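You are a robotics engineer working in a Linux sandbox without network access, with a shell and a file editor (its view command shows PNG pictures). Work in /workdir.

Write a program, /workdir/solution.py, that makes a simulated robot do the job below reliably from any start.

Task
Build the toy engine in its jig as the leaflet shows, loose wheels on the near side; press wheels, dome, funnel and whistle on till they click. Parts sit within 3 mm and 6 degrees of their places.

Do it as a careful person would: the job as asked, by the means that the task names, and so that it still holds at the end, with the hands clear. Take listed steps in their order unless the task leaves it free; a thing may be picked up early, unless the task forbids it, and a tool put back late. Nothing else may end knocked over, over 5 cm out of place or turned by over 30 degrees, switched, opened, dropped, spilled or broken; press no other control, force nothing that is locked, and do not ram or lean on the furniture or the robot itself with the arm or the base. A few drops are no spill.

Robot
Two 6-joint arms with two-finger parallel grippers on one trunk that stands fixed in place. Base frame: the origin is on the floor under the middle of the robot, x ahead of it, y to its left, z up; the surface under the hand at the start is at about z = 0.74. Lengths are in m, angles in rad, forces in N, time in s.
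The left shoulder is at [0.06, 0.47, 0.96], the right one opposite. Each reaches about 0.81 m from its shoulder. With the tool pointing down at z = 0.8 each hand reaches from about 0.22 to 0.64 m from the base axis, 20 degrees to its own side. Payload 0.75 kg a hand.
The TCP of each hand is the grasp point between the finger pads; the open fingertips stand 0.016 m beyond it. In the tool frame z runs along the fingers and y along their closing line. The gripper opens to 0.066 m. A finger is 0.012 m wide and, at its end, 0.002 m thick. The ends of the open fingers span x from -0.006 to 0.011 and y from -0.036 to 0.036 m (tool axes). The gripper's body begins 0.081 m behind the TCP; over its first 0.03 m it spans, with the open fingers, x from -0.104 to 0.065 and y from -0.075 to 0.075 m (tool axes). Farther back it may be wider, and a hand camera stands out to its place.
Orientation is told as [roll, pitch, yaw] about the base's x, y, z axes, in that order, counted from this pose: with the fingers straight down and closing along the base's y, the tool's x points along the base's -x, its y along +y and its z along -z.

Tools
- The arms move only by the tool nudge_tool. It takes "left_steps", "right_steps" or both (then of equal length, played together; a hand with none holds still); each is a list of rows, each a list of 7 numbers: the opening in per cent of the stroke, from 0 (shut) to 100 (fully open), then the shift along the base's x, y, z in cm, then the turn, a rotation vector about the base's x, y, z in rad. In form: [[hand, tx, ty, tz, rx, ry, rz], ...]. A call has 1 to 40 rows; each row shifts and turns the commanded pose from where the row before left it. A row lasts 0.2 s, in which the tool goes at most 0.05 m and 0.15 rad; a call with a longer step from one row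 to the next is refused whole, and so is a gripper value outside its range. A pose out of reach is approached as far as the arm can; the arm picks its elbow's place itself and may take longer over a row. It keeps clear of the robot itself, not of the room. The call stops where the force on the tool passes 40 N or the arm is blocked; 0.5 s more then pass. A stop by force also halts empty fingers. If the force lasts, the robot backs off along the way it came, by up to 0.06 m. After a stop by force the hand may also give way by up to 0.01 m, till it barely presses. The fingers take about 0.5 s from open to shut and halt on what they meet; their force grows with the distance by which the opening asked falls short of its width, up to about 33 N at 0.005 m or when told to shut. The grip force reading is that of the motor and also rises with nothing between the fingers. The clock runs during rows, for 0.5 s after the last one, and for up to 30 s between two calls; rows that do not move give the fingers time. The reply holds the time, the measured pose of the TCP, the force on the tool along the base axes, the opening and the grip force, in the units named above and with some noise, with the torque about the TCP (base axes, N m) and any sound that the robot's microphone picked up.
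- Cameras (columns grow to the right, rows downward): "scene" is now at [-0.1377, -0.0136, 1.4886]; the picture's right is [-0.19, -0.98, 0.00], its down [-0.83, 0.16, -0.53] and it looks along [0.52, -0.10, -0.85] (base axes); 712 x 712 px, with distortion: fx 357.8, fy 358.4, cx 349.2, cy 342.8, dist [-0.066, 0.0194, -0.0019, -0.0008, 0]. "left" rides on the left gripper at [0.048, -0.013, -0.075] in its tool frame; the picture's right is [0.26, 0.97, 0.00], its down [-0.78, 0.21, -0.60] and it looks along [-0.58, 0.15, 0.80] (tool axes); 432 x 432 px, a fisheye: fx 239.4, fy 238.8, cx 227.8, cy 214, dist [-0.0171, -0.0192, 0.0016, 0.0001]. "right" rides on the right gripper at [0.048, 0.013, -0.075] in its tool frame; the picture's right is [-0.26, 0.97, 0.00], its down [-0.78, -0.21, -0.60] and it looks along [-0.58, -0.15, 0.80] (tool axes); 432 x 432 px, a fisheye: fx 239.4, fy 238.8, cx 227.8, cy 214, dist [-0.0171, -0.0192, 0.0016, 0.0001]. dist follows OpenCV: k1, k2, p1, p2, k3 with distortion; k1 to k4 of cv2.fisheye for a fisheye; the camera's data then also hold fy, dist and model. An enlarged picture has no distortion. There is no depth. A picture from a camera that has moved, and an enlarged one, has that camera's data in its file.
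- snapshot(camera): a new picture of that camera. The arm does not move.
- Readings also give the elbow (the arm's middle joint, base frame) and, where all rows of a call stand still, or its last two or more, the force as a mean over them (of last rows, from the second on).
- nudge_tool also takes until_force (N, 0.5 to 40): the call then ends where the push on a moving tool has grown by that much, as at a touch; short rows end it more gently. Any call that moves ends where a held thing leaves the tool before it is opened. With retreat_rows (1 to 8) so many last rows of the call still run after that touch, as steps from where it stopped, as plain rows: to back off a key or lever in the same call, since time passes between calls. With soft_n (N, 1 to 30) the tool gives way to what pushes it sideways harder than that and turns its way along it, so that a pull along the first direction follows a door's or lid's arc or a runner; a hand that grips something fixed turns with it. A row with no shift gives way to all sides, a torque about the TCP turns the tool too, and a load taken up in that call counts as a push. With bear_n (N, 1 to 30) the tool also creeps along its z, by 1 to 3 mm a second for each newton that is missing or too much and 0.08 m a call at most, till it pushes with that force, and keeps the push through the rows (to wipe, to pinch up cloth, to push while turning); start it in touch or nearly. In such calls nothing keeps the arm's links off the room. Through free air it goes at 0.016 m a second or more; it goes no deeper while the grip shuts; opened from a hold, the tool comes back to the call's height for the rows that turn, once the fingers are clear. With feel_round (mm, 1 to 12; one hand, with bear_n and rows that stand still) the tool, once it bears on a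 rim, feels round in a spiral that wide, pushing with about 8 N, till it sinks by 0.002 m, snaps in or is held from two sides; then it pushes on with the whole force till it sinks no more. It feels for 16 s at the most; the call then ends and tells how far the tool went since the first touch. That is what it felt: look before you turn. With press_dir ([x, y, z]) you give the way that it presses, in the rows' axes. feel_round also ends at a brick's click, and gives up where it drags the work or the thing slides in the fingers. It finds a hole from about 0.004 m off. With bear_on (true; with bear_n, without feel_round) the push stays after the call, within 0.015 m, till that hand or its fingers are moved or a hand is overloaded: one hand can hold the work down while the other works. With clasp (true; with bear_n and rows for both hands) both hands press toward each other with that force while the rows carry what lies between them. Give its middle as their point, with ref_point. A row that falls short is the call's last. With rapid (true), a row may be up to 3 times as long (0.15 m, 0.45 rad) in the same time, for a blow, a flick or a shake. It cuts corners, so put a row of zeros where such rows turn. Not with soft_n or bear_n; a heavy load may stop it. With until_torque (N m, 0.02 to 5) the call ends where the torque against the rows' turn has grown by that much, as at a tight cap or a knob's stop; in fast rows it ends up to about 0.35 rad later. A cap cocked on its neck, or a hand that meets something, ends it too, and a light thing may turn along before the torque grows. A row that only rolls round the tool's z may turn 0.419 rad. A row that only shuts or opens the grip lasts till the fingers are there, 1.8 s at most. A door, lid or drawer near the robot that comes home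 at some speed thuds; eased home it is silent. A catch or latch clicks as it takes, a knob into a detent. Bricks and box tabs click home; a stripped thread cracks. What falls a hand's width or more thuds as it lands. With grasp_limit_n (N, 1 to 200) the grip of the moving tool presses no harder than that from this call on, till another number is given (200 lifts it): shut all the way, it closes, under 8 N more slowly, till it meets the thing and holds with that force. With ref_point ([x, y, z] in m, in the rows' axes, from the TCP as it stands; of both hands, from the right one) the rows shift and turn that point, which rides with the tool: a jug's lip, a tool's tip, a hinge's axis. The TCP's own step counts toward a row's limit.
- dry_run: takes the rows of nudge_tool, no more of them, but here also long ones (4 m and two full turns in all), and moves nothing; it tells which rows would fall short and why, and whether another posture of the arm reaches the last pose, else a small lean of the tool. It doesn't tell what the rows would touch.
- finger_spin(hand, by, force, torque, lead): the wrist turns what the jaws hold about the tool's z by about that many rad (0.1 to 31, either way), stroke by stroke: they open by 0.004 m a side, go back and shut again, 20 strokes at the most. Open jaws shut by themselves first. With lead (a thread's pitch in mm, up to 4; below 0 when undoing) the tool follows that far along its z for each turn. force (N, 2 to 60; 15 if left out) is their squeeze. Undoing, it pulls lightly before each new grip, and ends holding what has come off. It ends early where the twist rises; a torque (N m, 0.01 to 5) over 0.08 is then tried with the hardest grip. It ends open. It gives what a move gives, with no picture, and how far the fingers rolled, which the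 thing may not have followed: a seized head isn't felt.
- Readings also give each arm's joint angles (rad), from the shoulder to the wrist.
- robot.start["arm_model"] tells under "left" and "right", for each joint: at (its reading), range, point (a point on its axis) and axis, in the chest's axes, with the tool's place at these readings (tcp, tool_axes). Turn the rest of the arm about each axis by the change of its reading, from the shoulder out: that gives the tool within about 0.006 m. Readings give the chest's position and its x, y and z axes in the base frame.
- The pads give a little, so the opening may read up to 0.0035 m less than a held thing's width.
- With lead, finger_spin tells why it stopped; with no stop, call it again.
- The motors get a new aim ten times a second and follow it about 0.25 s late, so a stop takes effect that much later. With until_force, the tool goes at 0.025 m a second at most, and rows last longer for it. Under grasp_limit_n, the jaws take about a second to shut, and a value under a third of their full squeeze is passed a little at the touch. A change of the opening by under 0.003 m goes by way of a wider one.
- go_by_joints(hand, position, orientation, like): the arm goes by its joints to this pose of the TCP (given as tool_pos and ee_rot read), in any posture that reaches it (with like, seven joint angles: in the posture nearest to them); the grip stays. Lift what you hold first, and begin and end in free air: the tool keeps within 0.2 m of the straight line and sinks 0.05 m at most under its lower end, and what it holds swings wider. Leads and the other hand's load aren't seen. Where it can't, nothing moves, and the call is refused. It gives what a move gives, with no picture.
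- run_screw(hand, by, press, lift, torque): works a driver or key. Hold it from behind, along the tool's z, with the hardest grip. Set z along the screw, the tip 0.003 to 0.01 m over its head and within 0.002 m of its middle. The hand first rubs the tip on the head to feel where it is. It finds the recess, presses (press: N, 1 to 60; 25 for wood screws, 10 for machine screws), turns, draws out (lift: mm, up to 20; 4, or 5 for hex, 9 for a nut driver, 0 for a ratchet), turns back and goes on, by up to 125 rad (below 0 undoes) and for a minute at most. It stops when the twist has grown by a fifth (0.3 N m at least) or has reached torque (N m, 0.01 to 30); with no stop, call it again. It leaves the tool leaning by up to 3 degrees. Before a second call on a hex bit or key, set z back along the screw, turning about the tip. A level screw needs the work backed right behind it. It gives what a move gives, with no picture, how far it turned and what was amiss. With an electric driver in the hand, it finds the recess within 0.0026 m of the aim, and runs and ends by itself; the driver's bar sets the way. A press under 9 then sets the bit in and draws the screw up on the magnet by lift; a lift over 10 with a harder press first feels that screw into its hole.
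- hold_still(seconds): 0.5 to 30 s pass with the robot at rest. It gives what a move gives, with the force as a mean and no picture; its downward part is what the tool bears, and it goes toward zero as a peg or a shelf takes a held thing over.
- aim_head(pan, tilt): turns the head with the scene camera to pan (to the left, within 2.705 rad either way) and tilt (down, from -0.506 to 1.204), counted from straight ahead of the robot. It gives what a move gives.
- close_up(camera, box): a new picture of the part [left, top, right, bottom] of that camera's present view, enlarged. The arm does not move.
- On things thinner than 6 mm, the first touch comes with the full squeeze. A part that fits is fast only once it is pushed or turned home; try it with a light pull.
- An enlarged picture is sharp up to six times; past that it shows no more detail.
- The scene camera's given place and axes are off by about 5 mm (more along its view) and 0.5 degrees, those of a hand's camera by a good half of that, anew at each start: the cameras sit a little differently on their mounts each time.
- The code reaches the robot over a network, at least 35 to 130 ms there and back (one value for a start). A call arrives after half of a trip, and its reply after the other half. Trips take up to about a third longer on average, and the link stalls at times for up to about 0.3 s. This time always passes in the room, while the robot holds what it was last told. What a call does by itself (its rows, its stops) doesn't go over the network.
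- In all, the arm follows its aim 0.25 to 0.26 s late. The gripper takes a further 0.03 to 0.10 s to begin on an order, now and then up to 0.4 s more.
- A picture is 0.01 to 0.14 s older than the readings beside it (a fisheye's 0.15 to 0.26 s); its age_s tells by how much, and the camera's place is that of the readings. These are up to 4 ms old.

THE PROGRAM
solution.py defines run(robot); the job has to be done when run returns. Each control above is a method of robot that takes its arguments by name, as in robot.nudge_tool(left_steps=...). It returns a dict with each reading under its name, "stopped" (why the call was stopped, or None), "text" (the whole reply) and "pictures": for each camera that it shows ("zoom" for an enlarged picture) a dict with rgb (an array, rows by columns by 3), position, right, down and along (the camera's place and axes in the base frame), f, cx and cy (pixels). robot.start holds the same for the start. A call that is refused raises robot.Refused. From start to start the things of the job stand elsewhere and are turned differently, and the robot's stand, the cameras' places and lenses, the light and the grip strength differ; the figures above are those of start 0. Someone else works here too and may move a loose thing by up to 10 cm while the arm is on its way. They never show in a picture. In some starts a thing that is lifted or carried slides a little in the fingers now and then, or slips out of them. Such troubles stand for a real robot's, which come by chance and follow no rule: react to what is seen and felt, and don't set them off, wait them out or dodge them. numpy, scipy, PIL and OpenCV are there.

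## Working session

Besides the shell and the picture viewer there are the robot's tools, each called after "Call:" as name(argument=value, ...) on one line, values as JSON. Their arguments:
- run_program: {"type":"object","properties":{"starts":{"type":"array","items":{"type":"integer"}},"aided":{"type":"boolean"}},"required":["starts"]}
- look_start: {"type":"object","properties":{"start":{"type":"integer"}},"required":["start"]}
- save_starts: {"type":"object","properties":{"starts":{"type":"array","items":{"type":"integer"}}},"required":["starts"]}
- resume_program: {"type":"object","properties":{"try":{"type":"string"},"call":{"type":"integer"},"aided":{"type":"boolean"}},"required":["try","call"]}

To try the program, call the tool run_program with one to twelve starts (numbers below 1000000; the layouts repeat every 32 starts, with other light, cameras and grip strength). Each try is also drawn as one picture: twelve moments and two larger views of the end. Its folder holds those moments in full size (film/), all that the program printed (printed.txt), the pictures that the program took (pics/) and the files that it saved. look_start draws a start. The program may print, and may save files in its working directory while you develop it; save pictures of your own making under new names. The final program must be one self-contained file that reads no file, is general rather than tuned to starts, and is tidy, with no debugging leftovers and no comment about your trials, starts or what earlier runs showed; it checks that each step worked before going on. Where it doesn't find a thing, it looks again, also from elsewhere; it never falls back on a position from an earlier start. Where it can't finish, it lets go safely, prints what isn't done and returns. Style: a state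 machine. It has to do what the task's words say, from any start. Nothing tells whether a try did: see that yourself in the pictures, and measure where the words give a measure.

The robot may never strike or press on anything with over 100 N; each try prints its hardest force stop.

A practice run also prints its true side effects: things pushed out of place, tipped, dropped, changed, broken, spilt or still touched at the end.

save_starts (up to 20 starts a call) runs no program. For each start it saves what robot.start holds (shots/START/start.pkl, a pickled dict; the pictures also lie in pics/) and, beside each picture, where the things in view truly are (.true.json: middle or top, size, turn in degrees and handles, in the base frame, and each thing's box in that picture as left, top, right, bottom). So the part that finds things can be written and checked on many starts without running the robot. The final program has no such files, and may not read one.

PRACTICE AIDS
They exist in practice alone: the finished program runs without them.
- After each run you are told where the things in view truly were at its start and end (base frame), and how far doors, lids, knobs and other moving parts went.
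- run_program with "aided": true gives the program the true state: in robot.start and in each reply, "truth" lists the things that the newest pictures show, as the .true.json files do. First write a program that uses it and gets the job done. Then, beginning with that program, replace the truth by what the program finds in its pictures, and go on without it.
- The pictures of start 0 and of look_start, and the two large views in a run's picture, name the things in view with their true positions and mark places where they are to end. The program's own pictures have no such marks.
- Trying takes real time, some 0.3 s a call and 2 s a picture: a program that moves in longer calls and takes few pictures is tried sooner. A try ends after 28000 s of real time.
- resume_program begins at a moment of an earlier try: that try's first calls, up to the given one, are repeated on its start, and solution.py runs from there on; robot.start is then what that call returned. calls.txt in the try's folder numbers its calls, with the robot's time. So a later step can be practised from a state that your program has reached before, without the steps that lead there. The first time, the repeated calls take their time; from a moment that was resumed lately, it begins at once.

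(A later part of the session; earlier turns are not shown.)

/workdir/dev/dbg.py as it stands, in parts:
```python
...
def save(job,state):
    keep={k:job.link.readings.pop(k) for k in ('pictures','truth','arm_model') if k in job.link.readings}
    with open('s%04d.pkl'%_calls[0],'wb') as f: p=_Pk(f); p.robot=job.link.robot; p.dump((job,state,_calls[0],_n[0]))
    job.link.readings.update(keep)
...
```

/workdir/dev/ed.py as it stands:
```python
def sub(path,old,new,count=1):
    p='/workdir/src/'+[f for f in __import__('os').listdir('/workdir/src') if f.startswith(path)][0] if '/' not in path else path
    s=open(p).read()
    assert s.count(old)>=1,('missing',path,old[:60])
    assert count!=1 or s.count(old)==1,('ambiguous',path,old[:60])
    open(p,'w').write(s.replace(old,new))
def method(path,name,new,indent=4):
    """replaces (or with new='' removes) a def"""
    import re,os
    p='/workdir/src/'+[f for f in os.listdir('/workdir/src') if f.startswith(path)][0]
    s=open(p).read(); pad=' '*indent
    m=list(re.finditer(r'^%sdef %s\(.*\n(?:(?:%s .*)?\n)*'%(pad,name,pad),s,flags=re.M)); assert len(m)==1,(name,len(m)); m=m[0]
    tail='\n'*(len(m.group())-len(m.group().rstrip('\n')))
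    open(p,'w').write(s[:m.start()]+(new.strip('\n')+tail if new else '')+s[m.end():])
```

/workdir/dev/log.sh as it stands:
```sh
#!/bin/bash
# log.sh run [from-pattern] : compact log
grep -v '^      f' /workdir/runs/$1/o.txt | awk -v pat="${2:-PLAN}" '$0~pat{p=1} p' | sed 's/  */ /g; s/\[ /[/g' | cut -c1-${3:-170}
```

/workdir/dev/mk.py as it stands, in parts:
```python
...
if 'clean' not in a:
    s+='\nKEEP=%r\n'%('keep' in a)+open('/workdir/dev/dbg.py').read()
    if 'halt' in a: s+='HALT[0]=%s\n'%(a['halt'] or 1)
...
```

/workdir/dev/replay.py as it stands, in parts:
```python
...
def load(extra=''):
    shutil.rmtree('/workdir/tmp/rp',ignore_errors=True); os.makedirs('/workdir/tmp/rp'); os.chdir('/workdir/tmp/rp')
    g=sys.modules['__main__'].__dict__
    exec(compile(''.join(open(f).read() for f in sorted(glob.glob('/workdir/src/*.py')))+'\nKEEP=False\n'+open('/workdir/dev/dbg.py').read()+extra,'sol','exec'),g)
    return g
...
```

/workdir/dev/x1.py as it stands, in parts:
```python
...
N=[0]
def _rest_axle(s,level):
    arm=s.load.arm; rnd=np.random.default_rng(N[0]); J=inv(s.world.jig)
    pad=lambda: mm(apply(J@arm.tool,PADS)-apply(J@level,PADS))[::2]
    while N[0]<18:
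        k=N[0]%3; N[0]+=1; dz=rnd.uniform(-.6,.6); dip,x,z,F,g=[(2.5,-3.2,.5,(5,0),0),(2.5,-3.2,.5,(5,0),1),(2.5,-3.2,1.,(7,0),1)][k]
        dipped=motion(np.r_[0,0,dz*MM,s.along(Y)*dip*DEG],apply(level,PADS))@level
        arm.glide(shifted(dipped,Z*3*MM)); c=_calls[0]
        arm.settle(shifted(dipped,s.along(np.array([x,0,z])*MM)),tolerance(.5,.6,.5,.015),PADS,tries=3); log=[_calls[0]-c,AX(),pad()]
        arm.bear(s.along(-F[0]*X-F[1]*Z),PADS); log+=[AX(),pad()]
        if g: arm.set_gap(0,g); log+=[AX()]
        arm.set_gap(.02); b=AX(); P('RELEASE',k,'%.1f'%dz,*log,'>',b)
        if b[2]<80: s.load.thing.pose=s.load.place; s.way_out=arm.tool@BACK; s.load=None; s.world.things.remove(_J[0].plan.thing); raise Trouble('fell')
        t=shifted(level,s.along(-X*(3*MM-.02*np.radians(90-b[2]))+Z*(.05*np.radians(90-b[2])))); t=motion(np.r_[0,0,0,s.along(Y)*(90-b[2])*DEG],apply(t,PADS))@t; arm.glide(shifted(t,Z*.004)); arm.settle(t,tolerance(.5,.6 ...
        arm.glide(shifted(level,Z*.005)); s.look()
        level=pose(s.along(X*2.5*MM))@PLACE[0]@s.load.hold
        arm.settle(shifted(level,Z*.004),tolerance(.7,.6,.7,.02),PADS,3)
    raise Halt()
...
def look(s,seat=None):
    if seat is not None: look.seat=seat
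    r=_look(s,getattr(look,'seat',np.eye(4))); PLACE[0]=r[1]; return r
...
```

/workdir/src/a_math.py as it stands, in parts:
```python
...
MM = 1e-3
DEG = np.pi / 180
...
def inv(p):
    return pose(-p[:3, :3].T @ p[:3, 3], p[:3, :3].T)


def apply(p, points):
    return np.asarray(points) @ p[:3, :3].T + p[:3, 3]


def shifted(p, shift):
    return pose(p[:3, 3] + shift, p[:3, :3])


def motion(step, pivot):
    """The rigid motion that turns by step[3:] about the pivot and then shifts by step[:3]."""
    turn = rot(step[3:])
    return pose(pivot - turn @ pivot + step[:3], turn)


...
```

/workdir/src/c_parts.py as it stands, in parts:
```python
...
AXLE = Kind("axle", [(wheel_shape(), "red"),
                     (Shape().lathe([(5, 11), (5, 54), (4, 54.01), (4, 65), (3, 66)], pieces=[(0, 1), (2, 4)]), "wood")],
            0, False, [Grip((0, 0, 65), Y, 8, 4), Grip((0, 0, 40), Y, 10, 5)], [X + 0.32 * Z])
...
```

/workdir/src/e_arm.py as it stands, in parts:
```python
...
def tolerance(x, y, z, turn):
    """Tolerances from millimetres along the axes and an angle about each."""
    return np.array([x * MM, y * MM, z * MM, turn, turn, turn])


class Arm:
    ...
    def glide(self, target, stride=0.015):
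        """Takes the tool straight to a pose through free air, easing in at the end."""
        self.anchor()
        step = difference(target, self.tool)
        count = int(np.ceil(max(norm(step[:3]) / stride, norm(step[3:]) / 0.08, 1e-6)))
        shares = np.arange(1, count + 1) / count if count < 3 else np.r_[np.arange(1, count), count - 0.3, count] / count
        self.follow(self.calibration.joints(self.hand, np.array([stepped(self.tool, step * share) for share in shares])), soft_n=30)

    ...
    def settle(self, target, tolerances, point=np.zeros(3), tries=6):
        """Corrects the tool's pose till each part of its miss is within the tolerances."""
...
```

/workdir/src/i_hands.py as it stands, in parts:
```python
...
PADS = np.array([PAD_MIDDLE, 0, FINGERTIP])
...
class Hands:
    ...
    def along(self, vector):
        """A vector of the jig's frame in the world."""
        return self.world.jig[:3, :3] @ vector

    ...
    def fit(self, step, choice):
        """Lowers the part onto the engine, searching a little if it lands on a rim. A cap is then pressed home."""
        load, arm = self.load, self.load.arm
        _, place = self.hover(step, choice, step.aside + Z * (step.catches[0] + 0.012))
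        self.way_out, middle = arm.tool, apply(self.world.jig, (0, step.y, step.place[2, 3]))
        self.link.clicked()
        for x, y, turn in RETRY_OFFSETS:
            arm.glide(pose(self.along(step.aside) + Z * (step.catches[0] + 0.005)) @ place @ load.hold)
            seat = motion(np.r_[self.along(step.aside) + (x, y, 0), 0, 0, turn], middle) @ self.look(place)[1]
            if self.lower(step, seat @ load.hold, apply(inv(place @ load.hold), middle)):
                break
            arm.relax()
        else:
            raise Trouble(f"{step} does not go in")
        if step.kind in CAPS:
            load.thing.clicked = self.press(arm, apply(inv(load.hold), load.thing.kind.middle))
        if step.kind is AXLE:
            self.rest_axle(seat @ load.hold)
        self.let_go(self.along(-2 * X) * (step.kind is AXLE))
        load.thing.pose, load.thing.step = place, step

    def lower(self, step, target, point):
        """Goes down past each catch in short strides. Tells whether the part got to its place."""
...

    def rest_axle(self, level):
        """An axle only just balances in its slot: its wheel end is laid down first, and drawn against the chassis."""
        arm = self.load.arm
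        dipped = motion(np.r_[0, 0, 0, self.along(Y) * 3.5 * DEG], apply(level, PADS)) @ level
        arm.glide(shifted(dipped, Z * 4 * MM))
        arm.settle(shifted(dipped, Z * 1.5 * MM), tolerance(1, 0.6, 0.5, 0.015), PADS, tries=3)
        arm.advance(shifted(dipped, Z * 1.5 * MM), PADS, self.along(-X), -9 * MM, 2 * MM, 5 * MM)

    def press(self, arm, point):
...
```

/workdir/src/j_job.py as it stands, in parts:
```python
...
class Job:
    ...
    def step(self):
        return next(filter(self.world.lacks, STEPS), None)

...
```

```bash
cd /workdir; dev/log.sh 039_start41 'PLAN s526' | head -40; dev/log.sh 039_start37 | grep -B8 -A3 TROUBLE | head -30
```

```text
 664 PLAN s526 [the axle at +52 mm] axle at [511. -63.] right lean 45>45 w 8.0 cost 1.0+1.2 FIT 4s
 664 PICK call 526 real 556
 679 locate axle v94 0.97/31 True [-0.5 -2.4 -0.7 0. 0. 0. ]
 682 locate axle v95 0.96/47 True [0.3 0.3 0.5 0. 0. 0. ]
 683 settle n 0 [-0.8 -1. -0.8 -2.4 4.4 -5. ]
 684 settle n 2 [-0.5 -0.3 0. 0.9 -2.5 1.1]
 686 gap 0.0 -> 6.5
 687 FIT call 538 real 569
 695 engine v96 0.83/266 [-0.8 -0.8 0.2]
 695 held v97 0.78/167 True [-0.9 -1.2 1.1 16.6 -3.8 8.8] gap 6.5
 698 engine v98 0.82/241 [-0.4 -0.5 0.3]
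 698 held v99 0.75/168 True [-0.1 0. 0.2 8. -0.8 -8.8] gap 6.5
 700 adv True n 1 end 49.5 miss [0. -0.6 -49.8 6.6 -1.9 -0.4] lag [-0.5 0.7 0.4]
 701 settle n 1 [0.4 -0.2 0.6 7.8 -6. -2.2]
 704 adv True n 5 end 42.0 miss [0.8 0.9 -40.3 7.6 -1.1 1. ] lag [-0.3 -0.1 0.4]
 710 adv True n 6 end 13.5 miss [-1.1 0.5 -13.1 -1.2 2.9 7. ] lag [1.1 1.4 2.3]
 712 settle n 3 [1.1 0.9 1.4 10.5 3.1 1.6]
 716 adv False n 5 end 6.0 miss [-0.6 -1.1 -8.4 -4.9 5.4 -0.8] lag [1.2 2.9 7.2]
 720 engine v100 0.91/239 [0.7 1.1 0.3]
 720 held v101 0.21/167 False [0. 0. 0. 0. 0. 0.] gap 6.3
 720 TROUBLE the axle is not in the fingers as it was
 720 HALT
 720 END calls 572 views 101 real 602 cpu 104
 394 settle n 3 [-0.1 -0.8 -0. 3.2 -8.1 0.9]
 395 bear [-7. 0.06 0. ] moved [-0.1 -0.1 -0. ] F [3.8, -3.0, -2.5]
 397 gap 0.0 -> 7.2
 399 gap 20.0 -> 20.7
 399 RELEASE 2 -0.6 3 (428, 773, 90) [-3.1 0.4] (428, 773, 90) [-3.2 0.4] (428, 773, 90) > (428, 773, 90)
 400 settle n 1 [0.2 -0.5 0.3 -9.2 3.7 11.9]
 402 gap 0.0 -> 0.1
 404 engine v52 0.88/183 [0.1 -0.2 0.1]
 404 TROUBLE the axle is not in the fingers as it was
 404 RECOVER call 309 real 348
 406 SURVEY call 310 real 349
 413 survey missing [] fallen []
```

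```bash
cd /workdir; dev/log.sh 039_start41 | grep -B6 -A3 'TROUBLE the axle' | head -12;  dev/log.sh 038_start9 | grep -B5 -A0 'TROUBLE the axle is not in' | head -14; grep -n -i 'heard' runs/039_start*/o.txt runs/038_start*/o.txt | head
```

```text
 482 gap 0.0 -> 7.8
 484 gap 20.0 -> 20.4
 484 RELEASE 1 0.4 3 (428, 774, 89) [-2.2 1.8] (428, 774, 89) [-2.2 2. ] (428, 774, 89) > (428, 774, 88)
 489 settle n 6 [-0.6 0.5 -1.3 5.1 1.6 9.8]
 491 gap 0.0 -> 0.1
 493 engine v62 0.86/203 [-0.3 -0.5 0.2]
 493 TROUBLE the axle is not in the fingers as it was
 493 RECOVER call 427 real 413
 495 SURVEY call 428 real 413
 502 survey missing [] fallen []
--
 704 adv True n 5 end 42.0 miss [0.8 0.9 -40.3 7.6 -1.1 1. ] lag [-0.3 -0.1 0.4]
 316 gap 20.0 -> 20.6
 316 RELEASE 1 0.4 4 (428, 773, 89) [-2.2 0.9] (429, 775, 89) [-1.7 2.2] > (430, 775, 84)
 322 settle n 6 [0.8 -1.3 -0.8 -3.1 7.1 -8.2]
 324 gap 0.0 -> 0.0
 325 engine v40 0.86/147 [-0.8 -0.5 0.3]
 325 TROUBLE the axle is not in the fingers as it was
--
 537 gap 20.0 -> 19.6
 537 RELEASE 2 -0.1 4 (428, 773, 91) [-2.5 0.1] (428, 773, 91) [-2.5 0. ] (428, 773, 91) > (428, 773, 91)
 541 settle n 4 [-0.2 -0.2 0.2 5.6 -8.9 3.8]
 543 gap 0.0 -> 0.1
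 545 engine v75 0.86/128 [-0.2 -0.4 0.5]
 545 TROUBLE the axle is not in the fingers as it was
--
```

```bash
cd /workdir; cat > tmp/e.py <<'EOF'
import sys; sys.path.insert(0,'/workdir/dev')
from ed import *
method('i','rest_axle','''
    def rest_axle(self, level):
        """An axle only just balances in its slot: its wheel end is laid down first, and drawn against the chassis."""
        arm = self.load.arm
        dipped = motion(np.r_[0, 0, 0, self.along(Y) * 2.5 * DEG], apply(level, PADS)) @ level
        arm.glide(shifted(dipped, self.along(np.array([2.5, 0, 3]) * MM)))
        arm.settle(shifted(dipped, self.along(np.array([-0.7, 0, 0.5]) * MM)), tolerance(0.5, 0.6, 0.5, 0.015), PADS, tries=3)
''')
sub('i','''            seat = motion(np.r_[self.along(step.aside) + (x, y, 0), 0, 0, turn], middle) @ self.look(place)[1]
            if self.lower(step, seat @ load.hold, apply(inv(place @ load.hold), middle)):''','''            seated = self.look(place)[1] @ load.hold
            if self.lower(step, motion(np.r_[self.along(step.aside) + (x, y, 0), 0, 0, turn], middle) @ seated, apply(inv(seated), middle)):''')
sub('i','self.rest_axle(seat @ load.hold)','self.rest_axle(seated)')
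sub('i','self.along(-2 * X) * (step.kind is AXLE)','self.along(-6 * X) * (step.kind is AXLE)')
EOF
python3 tmp/e.py; dev/log.sh 034_start13 'PRESS' | head -48; dev/log.sh 034_start5 | grep -B5 'does not show' | head -20
```

```text
 547 PRESS call 406 real 467
 555 engine v116 0.85/451 [-1.1 0.9 1. ]
 555 locate wheel v116 0.86/50 True [-0.8 1.3 -0.6 0. 0. 0. ]
 559 settle n 4 [-0.4 -0.8 0.5 -2.1 -1.2 1.5]
 564 settle n 6 [1.4 -2.1 0. 0.9 -4.5 2.6]
 565 bear [-0.3 0. -3. ] moved [0.3 0. -0.9] F [-3.1, -4.6, 5.3]
 566 bear [-0.7 0. -7. ] moved [1.9 -0.2 -0.8] F [2.1, 1.4, 8.8]
 567 bear [-1.2 0.01 -12. ] moved [1.1 0.7 -0.6] F [-3.1, -3.5, 12.1]
 574 gap 60.4 -> 64.8
 577 gap 66.0 -> 66.0
 578 TROUBLE the wheel at +0 mm did not click
 578 RECOVER call 427 real 488
 578 SURVEY call 427 real 488
 585 survey missing [] fallen []
 585 PRESS call 435 real 500
 598 engine v124 0.79/452 [0.3 0.5 1. ]
 598 locate wheel v124 0.87/35 True [1.9 -0.8 -0.3 0. 0. 0. ]
 600 settle n 3 [0.1 0.1 0.3 2.5 -1.5 1.3]
 605 settle n 6 [0.2 -0.3 0.5 5.3 -0.4 1.3]
 607 bear [-0.3 0. -3. ] moved [0.4 0.4 -0.2] F [-3.0, -5.6, 3.4]
 608 bear [-0.7 0. -7. ] moved [1.1 -0.1 -0.8] F [-1.4, -3.8, 7.2]
 609 bear [-1.2 0.01 -12. ] moved [0.3 0.5 -0.3] F [-0.6, -0.4, 11.3]
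 615 gap 60.5 -> 64.7
 618 gap 66.0 -> 65.9
 619 TROUBLE the wheel at +0 mm did not click
 619 RECOVER call 455 real 527
 619 SURVEY call 455 real 527
 626 survey missing [] fallen []
 626 PRESS call 463 real 539
 639 engine v132 0.84/436 [-0. 0.3 0.8]
 639 locate wheel v132 0.84/35 True [-0.3 -0.2 -0.7 0. 0. 0. ]
 640 settle n 1 [0.5 0.3 0.5 -1.6 1.5 2.2]
 644 settle n 5 [-0.2 0.8 0.5 -0.6 -1.2 7. ]
 645 bear [-0.3 0. -3. ] moved [1. -0.5 -0.4] F [-2.9, -5.1, 2.3]
 646 bear [-0.7 0. -7. ] moved [0.6 -0.5 -0.6] F [-3.5, -2.6, 6.4]
 648 bear [-1.2 0.01 -12. ] moved [0.2 0.6 -0.3] F [-2.0, -0.6, 10.7]
 654 gap 60.5 -> 64.2
 658 gap 66.0 -> 65.7
 659 TROUBLE the wheel at +0 mm did not click
 659 RECOVER call 480 real 565
 659 SURVEY call 480 real 565
 666 survey missing [] fallen []
 666 PRESS call 488 real 579
 680 engine v140 0.85/456 [0.3 0.4 0.4]
 680 locate wheel v140 0.88/36 True [0.3 0.5 -0.1 0. 0. 0. ]
 683 settle n 3 [0.1 0. 0.1 -2.3 1.3 2.5]
 687 settle n 5 [0.2 -0.2 -0. 5.9 -3.6 -5.2]
 689 bear [-0.3 0. -3. ] moved [1.5 -0.5 -1.8] F [1.3, 1.2, 4.2]
 477 gap 0.0 -> 42.9
 478 FIT call 339 real 413
 486 engine v89 0.65/283 [-0.2 -0.3 0. ]
 486 held v89 0.94/59 True [0.7 -0.1 0.3 4.6 11.2 1.2] gap 42.9
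 486 axle v90 0.31/420 False tip [-33.3 52.6 34.3] tilt 1.6
 486 TROUBLE the axle at +52 mm does not show
--
 526 gap 0.0 -> 42.8
 528 FIT call 374 real 455
 536 engine v102 0.65/279 [-0.1 -0.3 0. ]
 536 held v102 0.92/57 True [0.5 -0.2 0.1 19.2 10.8 5.7] gap 42.8
 536 axle v103 0.27/411 False tip [-33.3 52.6 34.3] tilt 1.6
 536 TROUBLE the axle at +52 mm does not show
--
 578 gap 0.0 -> 43.0
 580 FIT call 410 real 498
 589 engine v115 0.67/278 [-0.2 -0.4 -0.1]
 589 held v115 0.93/59 True [0.6 -0.1 0.1 3. 16.5 -0.5] gap 43.0
 589 axle v116 0.27/433 False tip [-33.3 52.6 34.3] tilt 1.6
 589 TROUBLE the axle at +52 mm does not show
```

```bash
cd /workdir; cat dev/mont.py; python3 dev/mont.py 3 520 runs/034_start5 v089.jpg v090.jpg; cp tmp/m.png tmp/m1.png; python3 dev/mont.py 3 520 runs/034_start13 v116.jpg v124.jpg;  python3 -c "
from PIL import Image
a=Image.open('/workdir/tmp/m1.png');b=Image.open('/workdir/tmp/m.png');c=Image.new('RGB',(1040,1040));c.paste(a,(0,0));c.paste(b,(0,520));c.save('/workdir/tmp/m.png')"; grep -n -A32 'def pinch' dev/sk.py | head -60
```

```text
import sys,glob
from PIL import Image, ImageDraw
def mont(files,cols,size,out='/workdir/tmp/m.png'):
    rows=(len(files)+cols-1)//cols
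    W=Image.new('RGB',(cols*size,rows*size))
    for i,f in enumerate(files):
        im=Image.open(f).convert('RGB'); s=size/max(im.size); im=im.resize((int(im.size[0]*s),int(im.size[1]*s)),Image.LANCZOS)
        ImageDraw.Draw(im).text((3,3),f.split('/')[-1][:-4],fill=(255,0,255))
        W.paste(im,((i%cols)*size,(i//cols)*size))
    W.save(out)
if __name__=='__main__':
    cols,size,d=int(sys.argv[1]),int(sys.argv[2]),sys.argv[3]
    fs=[]
    for a in sys.argv[4:]:
        if a.isdigit(): fs+=sorted(glob.glob(f'{d}/pics/{int(a):03d}_*.png'))
        else: fs+=sorted(glob.glob(f'{d}/{a}'))
    mont(fs,cols,size)
171:def pinch_poses(H,a,y,roll,z):
172-    w=H.world; out=[]; pl=Planner(w,H.arms); 
173-    pl.obstacles=Cluster(w.fixtures()+w.loose()+[Body(JIG,w.jig)])
174-    for lean in np.arange(-50,51,5):
175-        for side in (1,-1):
176-            R=rot(Y*-roll)@rot(X*lean*DEG)@rot(Z*side*np.pi/2)@DOWN
177-            near=np.array([PAD_MIDDLE,np.sign(-R[0,1])*.0329,FINGERTIP])
178-            tool=w.jig@pose(np.array([-.033,y,z])-R@near,R); q=a.reach(tool)
179-            if np.isfinite(strain(q)):
180-                room,h=pl.clearance(a,hand_cluster(66),q,.012); out.append((float(strain(q))+(lean/45)**2+3*(1-room/.012)**3,lean,side,round(room*1e3,1),tool,near))
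181-    out.sort(key=lambda r:r[0]); P([(round(o[0],2),)+o[1:4] for o in out[:5]]); return out[0][4:]
182-def pair(H,y):
183-    w=H.world; f=[t for t in w.things if t.fitted and abs(apply(inv(w.jig),t.middle)[1]-y)<.01]
184-    return [t for t in f if t.kind is AXLE][0],[t for t in f if t.kind is WHEEL][0]
185-def look_pair(H,a,ax,wh):
186-    w=H.world; view=H.eyes.hand_view(a,w); H.eyes.sight_engine(a,view,w); s=[sight_x(H,a,view,t) for t in (ax,wh)]
187-    xs=apply(inv(w.jig),[ax.pose[:3,3],apply(wh.pose,Z*.012)])[:,0]; P('pair v%d'%view.number,np.round(s,2),mm(xs),'L',mm(xs[0]-xs[1]),TT(H,ax)); return xs
188-def rolled(H,a,y,roll=21*DEG):
189-    w=H.world; out=[]; pl=Planner(w,H.arms)
190-    for lean in np.arange(-30,31,5):
191-        for side in (1,-1):
192-            R=rot(X*lean*DEG)@rot(Y*-roll)@rot(Z*side*np.pi/2)@DOWN
193-            far=np.array([PAD_MIDDLE,np.sign(R[0,1])*.0329,FINGERTIP])
194-            tool=w.jig@pose(np.array([0,y,.033])+rot(X*lean*DEG)@Z*.022-R@far,R); q=a.reach(shifted(tool,X*.027))
195-            if np.isfinite(strain(q)):
196-                room,h=pl.clearance(a,Cluster([Body(PALM,np.eye(4))]),q,.012); out.append((float(strain(q))+(lean/45)**2+3*(1-room/.012)**3,int(lean),side,float(round(room*1e3,1)),tool,far))
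197-    out.sort(key=lambda r:r[0]); P([(round(float(o[0]),2),)+o[1:4] for o in out[:2]]); return out[0][4:]
198-COMPLIANCE=np.array([2.9,2.9,2.1,4,4,4])*1e-3
199-def bear(a,q,force,point,rows=3):
200-    goal=q+COMPLIANCE*(jacobian(a.hand,q,point)[:3].T@force)
201-    return a.follow(np.linspace(a.goal,goal,rows+1)[1:],soft_n=30)
202-def click(H,a,y,N=12,F=9):
203-    link,world=H.link,H.world; ax,wh=pair(H,y)
```

View /workdir/tmp/m.png

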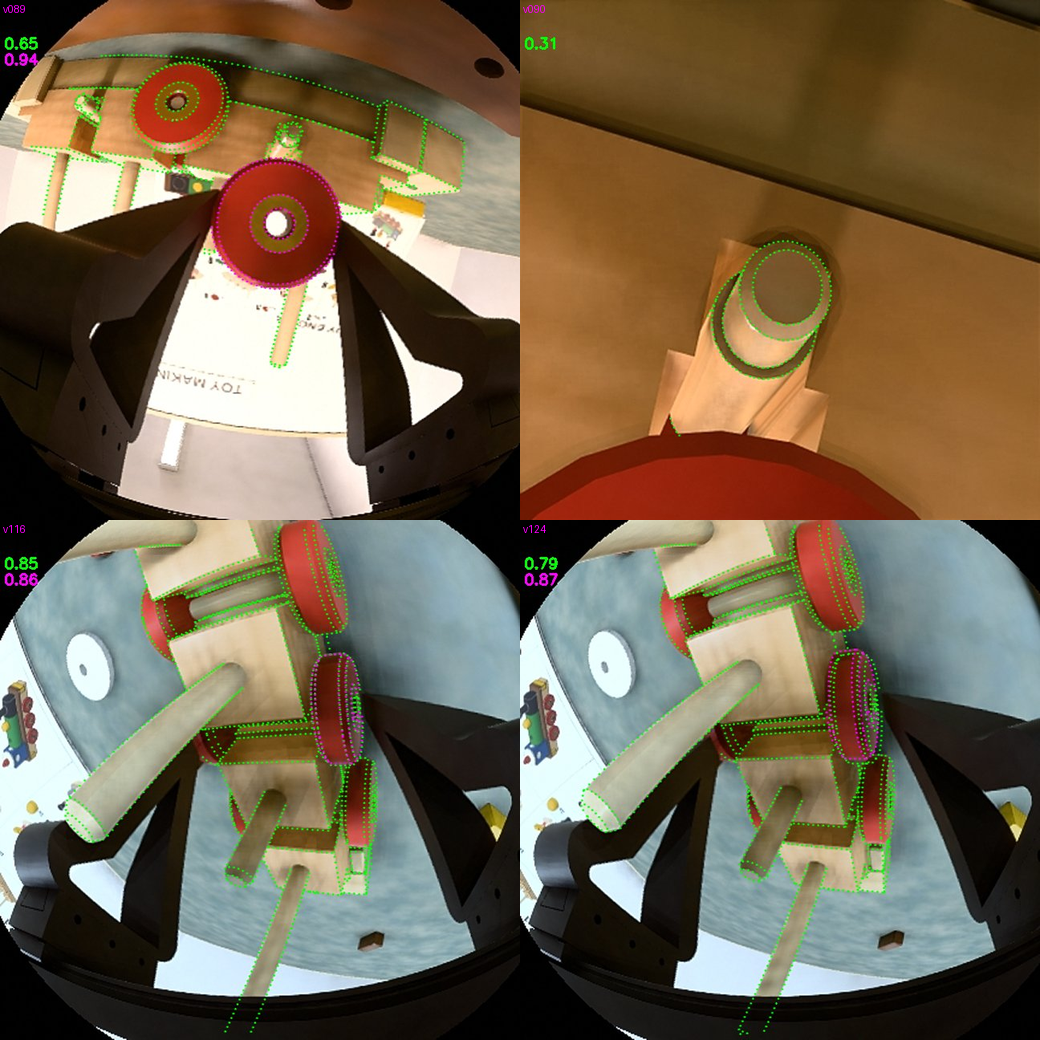

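```bash
cd /workdir; sed -n 202,235p dev/sk.py; grep -l -i 'snap' runs/0[0-2]*/o.txt runs/0[0-2]*/printed.txt 2>/dev/null | head -20
```

```text
def click(H,a,y,N=12,F=9):
    link,world=H.link,H.world; ax,wh=pair(H,y)
    tool,far=rolled(H,a,y,19.5*DEG); s=np.array([1,-1,1])
    H.travel(a,shifted(tool,X*.02+Z*.03),opening=FULL_GAP)
    a.glide(shifted(tool,X*.023+Z*.007)); xs=look_pair(H,a,ax,wh)
    t=shifted(tool,X*(xs[1]-.0015+.0622))
    a.settle(shifted(t,Z*.003),tol(.5,1,1,.01),far); a.settle(shifted(t,Z*.0005),tol(.4,.8,.5,.01),far)
    def show(tag):
        link.call('snapshot',camera='left'); g=np.array([1,a.gap/.0658,1])
        P(tag,'far',mm(apply(inv(world.jig)@a.tool,far*g)),'near',mm(apply(inv(world.jig)@a.tool,far*g*s)),'lag',mm(a.tool[:3,3]-a.steered[:3,3]),'gap',mm(a.gap),link.readings['left_gripper_force'],link.readings['left_force'],TT(H,ax))
    show('start'); q=a.reach(shifted(t,-Z*.0005))
    for n in (2,6,N): bear(a,q,-Z*n,far); show('bear %d'%n)
    a.set_gap(a.gap-.0055,grasp_limit_n=F); show('close')
    bear(a,a.q,Z*0,far); show('relax')
    a.set_gap(FULL_GAP,grasp_limit_n=200); show('open')
    a.shift(Z*.03); look_pair(H,a,ax,wh)
runs/015_start5/o.txt
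runs/016_start5/o.txt
runs/029_start5/o.txt
```

```bash
cd /workdir; cat src/b_shape.py | sed -n 1,160p | grep -n -E 'class |def |"""' ; cat src/d_vision.py
```

```text
6:class Shape:
7:    """Edges for matching with a picture, and convex solids for hiding and for collisions.
9:    The building methods take millimetres."""
11:    def __init__(self):
15:    def mesh(self, vertices, faces):
37:    def solid(self, points):
48:    def box(self, x, y, z):
51:    def keep_edges(self, kept):
54:    def loft(self, rings, solid=True):
55:        """Joins rings of points, each counter-clockwise as seen from the last one."""
63:    def slab(self, x, y, z, corner=0.0, bevel=0.0):
64:        """A box over the given ranges, with cut upright corners and bevelled top and bottom edges."""
65:        def ring(height, inset):
75:    def prism(self, outline, x, solid=True):
76:        """An outline in (y, z), counter-clockwise, drawn out over a range of x."""
79:    def lathe(self, profile, at=(0, 0), pieces=None):
80:        """A profile of (radius, z) from the bottom up; pieces are the index ranges of its convex parts."""
86:    def mark(self, loop, normal):
87:        """A closed line on a flat face: the rim of a hole or of a painted spot."""
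94:    def holes(self, radius, places, bottom, top):
100:def circle(radius, height, at=(0, 0), count=24):
105:class Body:
106:    """A shape at a pose."""
108:    def __init__(self, shape, place, colour=None):
111:    def hides(self, eye, points, skin=0.25 * MM):
112:        """Which of the points the body hides from the eye."""
131:class Cluster:
132:    """The solids of some bodies with points on their edges, for measuring distances."""
134:    def __init__(self, bodies):
141:    def outside(self, solid, points):
142:        """How far each point lies outside one of the solids, at the least."""
145:    def distances(self, points):
148:    def clearance(self, other, place, limit):
149:        """The distance, up to the limit, to another cluster that is put at a pose."""
# ----------------------------------------------------------------------------- pictures

# The colours of each material from shade to glare, in a picture whose mat has the colour MAT.
MAT = np.array([100.0, 110.0, 106.0])
PALETTE = {
    "mat": [(46, 52, 48), (62, 70, 65), (82, 90, 86), (94, 107, 106), (110, 117, 112), (111, 126, 126), (132, 146, 144)],
    "wood": [(84, 62, 36), (120, 94, 60), (131, 114, 86), (173, 143, 108), (165, 150, 122), (206, 193, 167), (235, 225, 205)],
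    "walnut": [(28, 16, 6), (46, 26, 5), (86, 55, 28), (95, 67, 46), (104, 80, 66), (139, 125, 124), (185, 182, 188)],
    "red": [(60, 10, 3), (96, 18, 5), (173, 52, 36), (163, 67, 59), (170, 100, 96)],
    "yellow": [(80, 62, 4), (133, 108, 3), (198, 166, 27), (206, 176, 66), (179, 161, 86)],
    "green": [(6, 36, 10), (14, 59, 15), (30, 90, 42), (66, 130, 83), (114, 162, 136)],
    "blue": [(2, 26, 64), (16, 52, 93), (43, 99, 176), (102, 139, 202), (74, 96, 125)],
    "white": [(156, 164, 170), (175, 195, 207), (210, 213, 218), (235, 244, 251)],
    "black": [(6, 9, 10), (16, 14, 9), (21, 18, 25), (41, 37, 41), (49, 48, 55), (83, 87, 97), (120, 124, 138)],
}
COLOURS = list(PALETTE)


def tone(rgb):
    """Colour coordinates in which shade counts for little."""
    total = rgb.sum(-1) + 45
    return np.stack([(rgb[..., 0] - rgb[..., 1]) / total, (rgb[..., 1] - rgb[..., 2]) / total,
                     0.075 * np.log(total)], -1).astype(np.float32)


def colour_table():
    """The chance of each material for every colour on a grid of 64 levels a channel."""
    levels = np.arange(64) ** 2 / 11.0
    colours = np.stack(np.meshgrid(levels, levels, levels, indexing="ij"), -1).reshape(-1, 3)
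    gaps = np.stack([cKDTree(tone(np.concatenate([np.linspace(a, b, 12) for a, b in zip(ramp, ramp[1:])]))).query(tone(colours))[0]
                     for ramp in PALETTE.values()])
    weights = np.exp((gaps.min(0) - gaps) / (0.004 + 1.0 / (colours.sum(1) + 45)))
    return (weights / weights.sum(0)).astype(np.float32)


COLOUR_TABLE = colour_table()


class View:
    """A picture with its lens and the pose at which its camera is believed to be."""

    def __init__(self, picture):
        left, _, right = np.linalg.svd(np.c_[picture["right"], picture["down"], picture["along"]])
        self.pose = self.given = pose(picture["position"], left @ right)
        self.image = cv2.GaussianBlur(np.asarray(picture["rgb"], np.float32), (0, 0), 0.7)
        self.size = np.array(self.image.shape[1::-1])
        self.focal = np.array([picture["f"], picture.get("fy", picture["f"])])
        self.centre = np.array([picture["cx"], picture["cy"]])
        self.fisheye = picture.get("model") == "fisheye"
        self.dist = np.asarray(picture.get("dist", np.zeros(5)), float)
        self.mat, self.codes, self.chances, self.fingers = MAT, None, {}, []

    def ride(self, arm):
        """Takes the camera's pose, and the fingers in front of it, from an arm."""
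        self.pose, self.fingers = arm.calibration.camera(arm.hand, arm.q)[0], finger_bodies(arm.tool, arm.gap)

    @property
    def eye(self):
        return self.pose[:3, 3]

    def project(self, points):
        x, y, z = np.moveaxis((np.asarray(points) - self.eye) @ self.pose[:3, :3], -1, 0)
        k = self.dist
        if self.fisheye:
            across = np.maximum(np.hypot(x, y), 1e-9)
            angle = np.arctan2(across, z)
            scale = angle * np.polyval([k[3], k[2], k[1], k[0], 1], np.minimum(angle, 1.5) ** 2) / across
            return np.stack([x * scale, y * scale], -1) * self.focal + self.centre
        a, b = x / np.maximum(z, 1e-3), y / np.maximum(z, 1e-3)
        r2 = a * a + b * b
        scale = 1 + k[0] * r2 + k[1] * r2 * r2
        return np.stack([a * scale + 2 * k[2] * a * b + k[3] * (r2 + 2 * a * a),
                         b * scale + k[2] * (r2 + 2 * b * b) + 2 * k[3] * a * b], -1) * self.focal + self.centre

    def shows(self, pixels, margin=4):
        inside = ((pixels > margin) & (pixels < self.size - 1 - margin)).all(-1)
        if self.fisheye:
            inside &= np.linalg.norm(pixels - self.centre, axis=-1) < 0.93 * self.focal[0]
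        return inside

    def balance(self, points, guess=None):
        """Takes the colour of the mat from points that mostly lie on it."""
        pixels = self.project(points)
        colours = sample(self.image, pixels[self.shows(pixels)])
        colours = colours[colours.sum(1) > 90]
        if guess is not None and len(colours):
            colours = colours[np.linalg.norm((tone(colours) - tone(guess)) * (1, 1, 0.6), axis=1) < 0.05]
        self.mat = np.median(colours, 0) if len(colours) > 30 else MAT if guess is None else guess
        self.codes, self.chances = None, {}

    def chance(self, colour, blur=0.0):
        """For each pixel, the chance that it shows this material."""
        if self.codes is None:
            levels = np.sqrt(self.image * (11 * MAT / self.mat).astype(np.float32)).round().clip(0, 63).astype(np.int32)
            self.codes = (levels[..., 0] * 64 + levels[..., 1]) * 64 + levels[..., 2]
        if (colour, blur) not in self.chances:
            self.chances[colour, blur] = (cv2.GaussianBlur(self.chance(colour), (0, 0), blur) if blur
                                          else COLOUR_TABLE[COLOURS.index(colour)][self.codes])
        return self.chances[colour, blur]


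def sample(image, pixels):
    """Reads an image between its pixels."""
    count = int(np.prod(pixels.shape[:-1]))
    flat = np.zeros((-(-max(count, 1) // 1024) * 1024, 2), np.float32)
    flat[:count] = pixels.reshape(-1, 2)
    values = cv2.remap(image, flat.reshape(-1, 1024, 2), None, cv2.INTER_LINEAR, borderMode=cv2.BORDER_REPLICATE)
    return values.reshape((-1,) + image.shape[2:])[:count].reshape(pixels.shape[:-1] + image.shape[2:])


class Outline:
    """The points on the edges of some bodies that a view should show."""

    def __init__(self, view, bodies, hiders, moved, spacing=4.0):
        self.view = view
        eye = apply(inv(moved), view.eye)
        points, tangents, outward, rim, colours = (np.concatenate(column) for column in
                                                   zip(*(self.trace(body, eye, moved, spacing) for body in bodies)))
        keep = view.shows(view.project(apply(moved, points)))
        for body in bodies:
            keep[keep] = ~body.hides(eye, points[keep])
        for body in hiders:
            keep[keep] = ~body.hides(view.eye, apply(moved, points[keep]), skin=-0.8 * MM)
        points, tangents, outward, rim, colours = (column[keep] for column in (points, tangents, outward, rim, colours))
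        beside = points + outward * (2.5 / view.focal[0]) * np.linalg.norm(points - eye, axis=1, keepdims=True)
        beyond = eye + unit(beside - eye) * 1.5
        for body, start, ends in [(b, eye, beyond) for b in bodies] + [(b, view.eye, apply(moved, beyond)) for b in hiders]:
            alike = rim & (colours == COLOURS.index(body.colour))
            if alike.any():
                rim[alike] = ~body.hides(start, ends[alike], skin=0)
        self.points, self.tangents, self.outward, self.rim, self.colours = points, tangents, outward, rim, colours

    def trace(self, body, eye, moved, spacing):
        """Points, directions and outward sides of the body's edges; rims are where it ends in the picture."""
        shape, turn = body.shape, body.pose[:3, :3]
        sight = apply(inv(body.pose), eye) - shape.ends.mean(1)
        facing = np.einsum("ekj,ej->ek", shape.normals, sight) > 0
        rim = (facing[:, 0] != facing[:, 1]) & (shape.kinds != VALLEY)
        edges = np.flatnonzero(rim | (facing.all(1) & (shape.kinds != SMOOTH)))
        ends = apply(body.pose, shape.ends[edges])
        lengths = np.linalg.norm(np.diff(self.view.project(apply(moved, ends)), axis=1)[:, 0], axis=1)
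        total = np.r_[0, np.cumsum(np.minimum(lengths, 600))]
        marks = np.arange(spacing / 2, total[-1], spacing)
        which = np.searchsorted(total, marks) - 1
        share = ((marks - total[which]) / np.diff(total)[which])[:, None]
        points = ends[which, 0] * (1 - share) + ends[which, 1] * share
        tangents = unit(ends[which, 1] - ends[which, 0])
        outward = unit(np.cross(tangents, eye - points))
        outward *= np.where((outward * (shape.normals[edges[which]].sum(1) @ turn.T)).sum(1) < 0, -1, 1)[:, None]
        return points, tangents, outward, rim[edges[which]], np.full(len(points), COLOURS.index(body.colour))

    def linearise(self, moved, pivot, spread):
        """Pixels, outward normals, and how the pixels move with each column of the spread."""
        points, turn = apply(moved, self.points), moved[:3, :3]
        pixels = self.view.project(points)
        slopes = np.stack([self.view.project(points + 1e-5 * axis) - pixels for axis in (X, Y, Z)], -1) / 1e-5
        along = unit(np.einsum("nij,nj->ni", slopes, self.tangents @ turn.T))
        normals = np.c_[along[:, 1], -along[:, 0]]
        normals *= np.sign(np.einsum("ni,nij,nj->n", normals, slopes, self.outward @ turn.T))[:, None]
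        speeds = spread[:3].T[None] + np.cross(spread[3:].T[None], (points - apply(moved, pivot))[:, None])
        return pixels, normals, np.einsum("nij,nkj->nik", slopes, speeds)

    def own_colour(self, pixels, blur=0.0, among=slice(None)):
        """The chance, at some pixels for each point, of that point's own material."""
        colours, out = self.colours[among], np.zeros(pixels.shape[:-1], np.float32)
        for colour in np.unique(colours):
            out[colours == colour] = sample(self.view.chance(COLOURS[colour], blur), pixels[colours == colour])
        return out

    def contrast(self, pixels, normals, blur, among):
        """How well the two sides of each point differ: by its material on a rim, else by any colour."""
        inner, outer = pixels - normals * (1.5 + blur), pixels + normals * (1.5 + blur)
        if self.rim[among].all():
            return self.own_colour(inner, blur, among) - self.own_colour(outer, blur, among)
        step = np.linalg.norm(sample(self.view.image, pixels - normals * 1.2) - sample(self.view.image, pixels + normals * 1.2), axis=-1)
        return step / (step + 12)

    def edges(self, pixels, normals, reach):
        """Where edges of the picture cross each normal, and how well each suits the point."""
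        steps = np.arange(-reach - 3, reach + 3.1, 0.5)
        line = pixels[:, None] + normals[:, None] * steps[:, None]
        along = np.c_[-normals[:, 1], normals[:, 0]][:, None] * 1.5
        values = sum(sample(self.view.image, line + k * along) for k in (-1, 0, 1)) * (MAT / self.view.mat / 3)
        slope = np.linalg.norm(values[:, 6:-4] - values[:, 4:-6], axis=2)
        before, here, after = slope[:, :-2], slope[:, 1:-1], slope[:, 2:]
        peak = (here > before) & (here >= after) & (here > 2.5)
        offsets = steps[6:-6] + np.where(peak, 0.25 * (before - after) / np.minimum(before - 2 * here + after, -1e-6), 0)
        own = self.own_colour(line)
        inside, outside = np.maximum(own[:, :-12], own[:, 3:-9]), np.minimum(own[:, 12:], own[:, 9:-3])
        suits = np.where(self.rim[:, None], 0.1 + 0.9 * (0.25 + 0.75 * inside) * (1 - outside),
                         0.1 + 0.4 * np.maximum(inside, outside))
        return offsets, np.where(peak, here / (here + 8), 0) * suits


class Match:
    """The rigid motion that lays the outlines of some bodies onto what the views show.

    The columns of spread are the likely motions about the pivot, one standard deviation each.
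    Rims lead the match, unless it is plain: then all edges count, as for wood in front of wood."""

    def __init__(self, views, bodies, hiders, pivot, spread, plain=False):
        self.views, self.bodies, self.hiders, self.plain = views, bodies, hiders, plain
        self.pivot, self.spread = np.asarray(pivot, float), spread
        self.amounts = np.zeros(spread.shape[1])
        self.information = np.eye(spread.shape[1])
        self.score, self.count = 0.0, 0
        outlines = self.outlines()
        if sum(self.leading(outline).sum() for outline in outlines) >= 8:
            if self.search(outlines):
                outlines = self.outlines()
            self.refine(outlines, 7, (1.5, 1.2) if plain else (3.0, 2.5, 2.0, 1.5))
            self.refine(self.outlines(), 4, (1.5, 1.2, 1.0, 0.8, 0.8))

    @property
    def motion(self):
        return motion(self.spread @ self.amounts, self.pivot)

    @property
    def covariance(self):
        return self.spread @ np.linalg.inv(self.information) @ self.spread.T

    def outlines(self):
        return [Outline(view, self.bodies, self.hiders, self.motion, 2.0 if self.plain else 4.0) for view in self.views]

    def leading(self, outline):
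        return outline.rim | self.plain

    def search(self, outlines):
        """Tries many motions against the blurred colours, narrowing in on the best."""
        random, size = np.random.default_rng(0), len(self.amounts)
        doubt, searched = np.eye(size), False
        for _ in range(9):
            parts = []
            for outline in outlines:
                rims = np.flatnonzero(self.leading(outline))
                rims = rims[::len(rims) // 160 + 1]
                parts.append([outline, rims] + [column[rims] for column in outline.linearise(self.motion, self.pivot, self.spread)])
            width = np.median(np.concatenate([np.linalg.norm(part[4] @ doubt, axis=(1, 2)) for part in parts]))
            if width < (0.8 if self.plain else 2.0):
                break
            blur = float(2 ** np.clip(np.floor(np.log2(width / 3)), 0, 3))
            tries = random.standard_normal((900, size)) @ doubt.T * 1.2
            merit = -0.004 * ((self.amounts + tries) ** 2).sum(1)
            for outline, rims, pixels, normals, speeds in parts:
                contrast = outline.contrast(pixels[:, None] + np.einsum("nik,tk->nti", speeds, tries), normals[:, None], blur, rims)
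                merit += contrast.sum(0) / sum(len(part[1]) for part in parts)
            best = tries[np.argsort(-merit)[:25]]
            centre = best[:8].mean(0)
            doubt = np.linalg.cholesky((best - centre).T @ (best - centre) / len(best) + 0.04 * doubt @ doubt.T)
            self.amounts, searched = self.amounts + centre, True
        return searched

    def refine(self, outlines, reach, widths):
        """Draws the outline to the nearest suitable edges, with a narrowing tolerance in pixels."""
        rows = []
        for outline in outlines:
            pixels, normals, speeds = outline.linearise(self.motion, self.pivot, self.spread)
            rows.append((np.einsum("ni,nik->nk", normals, speeds), *outline.edges(pixels, normals, reach), self.leading(outline)))
        slopes, offsets, strengths, rim = (np.concatenate(column) for column in zip(*rows))
        if not rim.any():
            return
        start = self.amounts
        for width in widths:
            misses = offsets - (slopes @ (self.amounts - start))[:, None]
            pulls = strengths * np.exp(-0.5 * (misses / width) ** 2)
            total = pulls.sum(1)
            weights = total / (total + 0.12) * np.where(rim, 1, 0.6)
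            trust = weights / (0.5 * width) ** 2 / max(1, weights.sum() / 60)
            self.information = slopes.T @ (slopes * trust[:, None]) + np.eye(len(start))
            pull = slopes.T @ (trust * (pulls * misses).sum(1) / (total + 1e-9)) - self.amounts
            self.amounts = self.amounts + np.linalg.solve(self.information, pull)
        found = (strengths * np.exp(-0.5 * (misses / 1.2) ** 2)).max(1)
        self.score, self.count = float(np.minimum(found[rim] / 0.35, 1).mean()), int(rim.sum())


def spread_of(shift, turn):
    """Likely motions from standard deviations along and about the axes; zero rules a motion out."""
    sizes = np.r_[np.broadcast_to(shift, 3), np.broadcast_to(turn, 3)]
    return np.diag(sizes)[:, sizes > 0]
```

```bash
cd /workdir; for r in 015 016 029; do echo == $r; grep -B9 -A3 -i snap runs/${r}_start5/o.txt | sed 's/  */ /g; s/\[ /[/g' | cut -c1-200 | head -16; done; ls; cat NOTES* notes* 2>/dev/null | head -40
```

```text
== 015
 128 press 0.5 lag 5.1 F [-5.5, 4.2, 9.1] [([0.499, 0.183, 0.773], 0), ([0.499, 0.183, 0.801], 2)]
 130 press 0.5 lag 8.1 F [-2.8, 1.6, 13.3] [([0.5, 0.183, 0.773], 1), ([0.5, 0.182, 0.801], 3)]
 132 press 0.9 lag 11.4 F [-0.8, 0.0, 16.2] [([0.501, 0.182, 0.774], 1), ([0.501, 0.181, 0.802], 3)]
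 134 press 0.7 lag 14.3 F [-2.1, 1.8, 18.3] [([0.502, 0.181, 0.774], 1), ([0.502, 0.181, 0.802], 3)]
 136 press 0.7 lag 17.3 F [-1.7, 1.6, 21.4] [([0.503, 0.181, 0.773], 1), ([0.503, 0.18, 0.802], 3)]
 138 press 0.7 lag 20.3 F [-2.5, 1.5, 22.6] [([0.503, 0.18, 0.773], 1), ([0.504, 0.18, 0.801], 3)]
 140 press 0.5 lag 23.1 F [-2.8, 2.2, 25.0] [([0.504, 0.179, 0.773], 1), ([0.505, 0.179, 0.801], 3)]
 142 press 0.3 lag 25.9 F [-5.5, 3.4, 29.1] [([0.505, 0.179, 0.773], 1), ([0.506, 0.178, 0.801], 3)]
 144 press 0.3 lag 28.9 F [-5.2, 3.5, 31.0] [([0.507, 0.178, 0.773], 1), ([0.507, 0.177, 0.801], 3)]
 146 #113 nudge_tool heard: snap
== 016
 117 press 3.7 lag -0.6 F [1.4, -0.5, 1.3] [([0.498, 0.183, 0.802], 0)]
 118 press 2.9 lag 0.1 F [0.7, -1.0, 1.4] [([0.498, 0.183, 0.802], 0)]
 119 press 1.9 lag 0.6 F [-1.2, -0.1, 3.0] [([0.498, 0.183, 0.802], 1)]
 120 press 1.5 lag 1.6 F [-1.2, 0.7, 3.6] [([0.499, 0.183, 0.801], 1)]
 121 #79 nudge_tool heard: snap
 121 press 0.6 lag 2.3 F [-2.9, 0.9, 6.3] [([0.499, 0.183, 0.801], 0)]
== 029
 275 [([0.43, -0.003, 0.773], 90), ([0.401, -0.003, 0.772], 90)]
 277 SAVED on0 call 204
 277 [[([0.43, -0.003, 0.773], 90), ([0.401, -0.003, 0.772], 90)], [([0.429, 0.049, 0.774], 86)], [([0.43, 0.101, 0.775], 84)]]
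 277 [(0.03, -5, -1, 11.1), (0.07, -10, -1, 10.9)]
 285 pair v42 [0. 0.86] [32. -35.3] L 67.3 [([0.43, -0.003, 0.773], 90), ([0.401, -0.003, 0.772], 90)]
 287 start far [25.7 -49.9 55.7] near [-36.6 -51.8 33.9] lag [-1.8 0.4 1.2] gap 66.0 0.2 [-3.3, 6.4, 2.0] [([0.43, -0.003, 0.773], 90), ([0.401, -0.003, 0.772], 90)]
 288 bear 2 far [26.3 -48.5 54.2] near [-35.8 -50.5 32. ] lag [1.5 0.5 2.2] gap 66.0 0.0 [2.6, -1.7, 4.0] [([0.43, -0.003, 0.773], 88), ([0.401, -0.003, 0.774], 88)]
 290 bear 6 far [27.1 -47.6 53.5] near [-35. -49.6 31.1] lag [3.5 -0.3 6.5] gap 66.0 0.2 [-1.5, 5.7, 6.3] [([0.43, -0.003, 0.774], 86), ([0.402, -0.003, 0.775], 86)]
 291 bear 12 far [27.2 -46.8 53.1] near [-34.9 -48.9 30.8] lag [5.8 -2.6 13.9] gap 66.0 0.3 [-1.5, 4.5, 10.5] [([0.43, -0.003, 0.774], 86), ([0.402, -0.003, 0.776], 86)]
 293 #218 nudge_tool heard: snap
 293 close far [26.3 -47.1 53.1] near [-34.1 -49.1 31.4] lag [5.8 -2.9 14.2] gap 64.2 7.7 [1.4, -0.9, 11.7] [([0.43, -0.003, 0.774], 87), ([0.402, -0.003, 0.775], 87)]
 294 relax far [24.4 -47.7 54.7] near [-33.8 -49.9 33.5] lag [-0.9 -0.6 1.9] gap 62.0 0.1 [4.5, -8.5, -3.8] [([0.43, -0.003, 0.773], 90), ([0.403, -0.003, 0.773], 90)]
 296 open far [26.3 -47.5 55.7] near [-35.5 -49.9 33.1] lag [-0.8 -0.5 2.2] gap 65.9 0.0 [3.0, -5.1, -2.6] [([0.43, -0.003, 0.773], 90), ([0.403, -0.003, 0.773], 90)]
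dev
pics
runs
shots
solution.py
src
start0
tmp
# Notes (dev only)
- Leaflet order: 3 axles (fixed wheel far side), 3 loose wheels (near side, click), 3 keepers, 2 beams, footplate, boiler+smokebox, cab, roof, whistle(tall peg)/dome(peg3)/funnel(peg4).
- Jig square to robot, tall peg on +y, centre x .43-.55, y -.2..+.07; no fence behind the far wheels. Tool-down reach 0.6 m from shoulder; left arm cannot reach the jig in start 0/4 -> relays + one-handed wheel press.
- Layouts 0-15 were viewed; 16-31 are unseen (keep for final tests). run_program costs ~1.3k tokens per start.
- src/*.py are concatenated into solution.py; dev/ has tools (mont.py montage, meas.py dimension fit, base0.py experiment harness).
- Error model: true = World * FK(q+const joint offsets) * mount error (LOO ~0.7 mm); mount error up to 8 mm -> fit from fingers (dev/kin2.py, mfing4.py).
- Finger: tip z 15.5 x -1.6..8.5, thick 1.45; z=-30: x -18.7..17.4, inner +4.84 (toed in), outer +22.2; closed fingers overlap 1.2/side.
```

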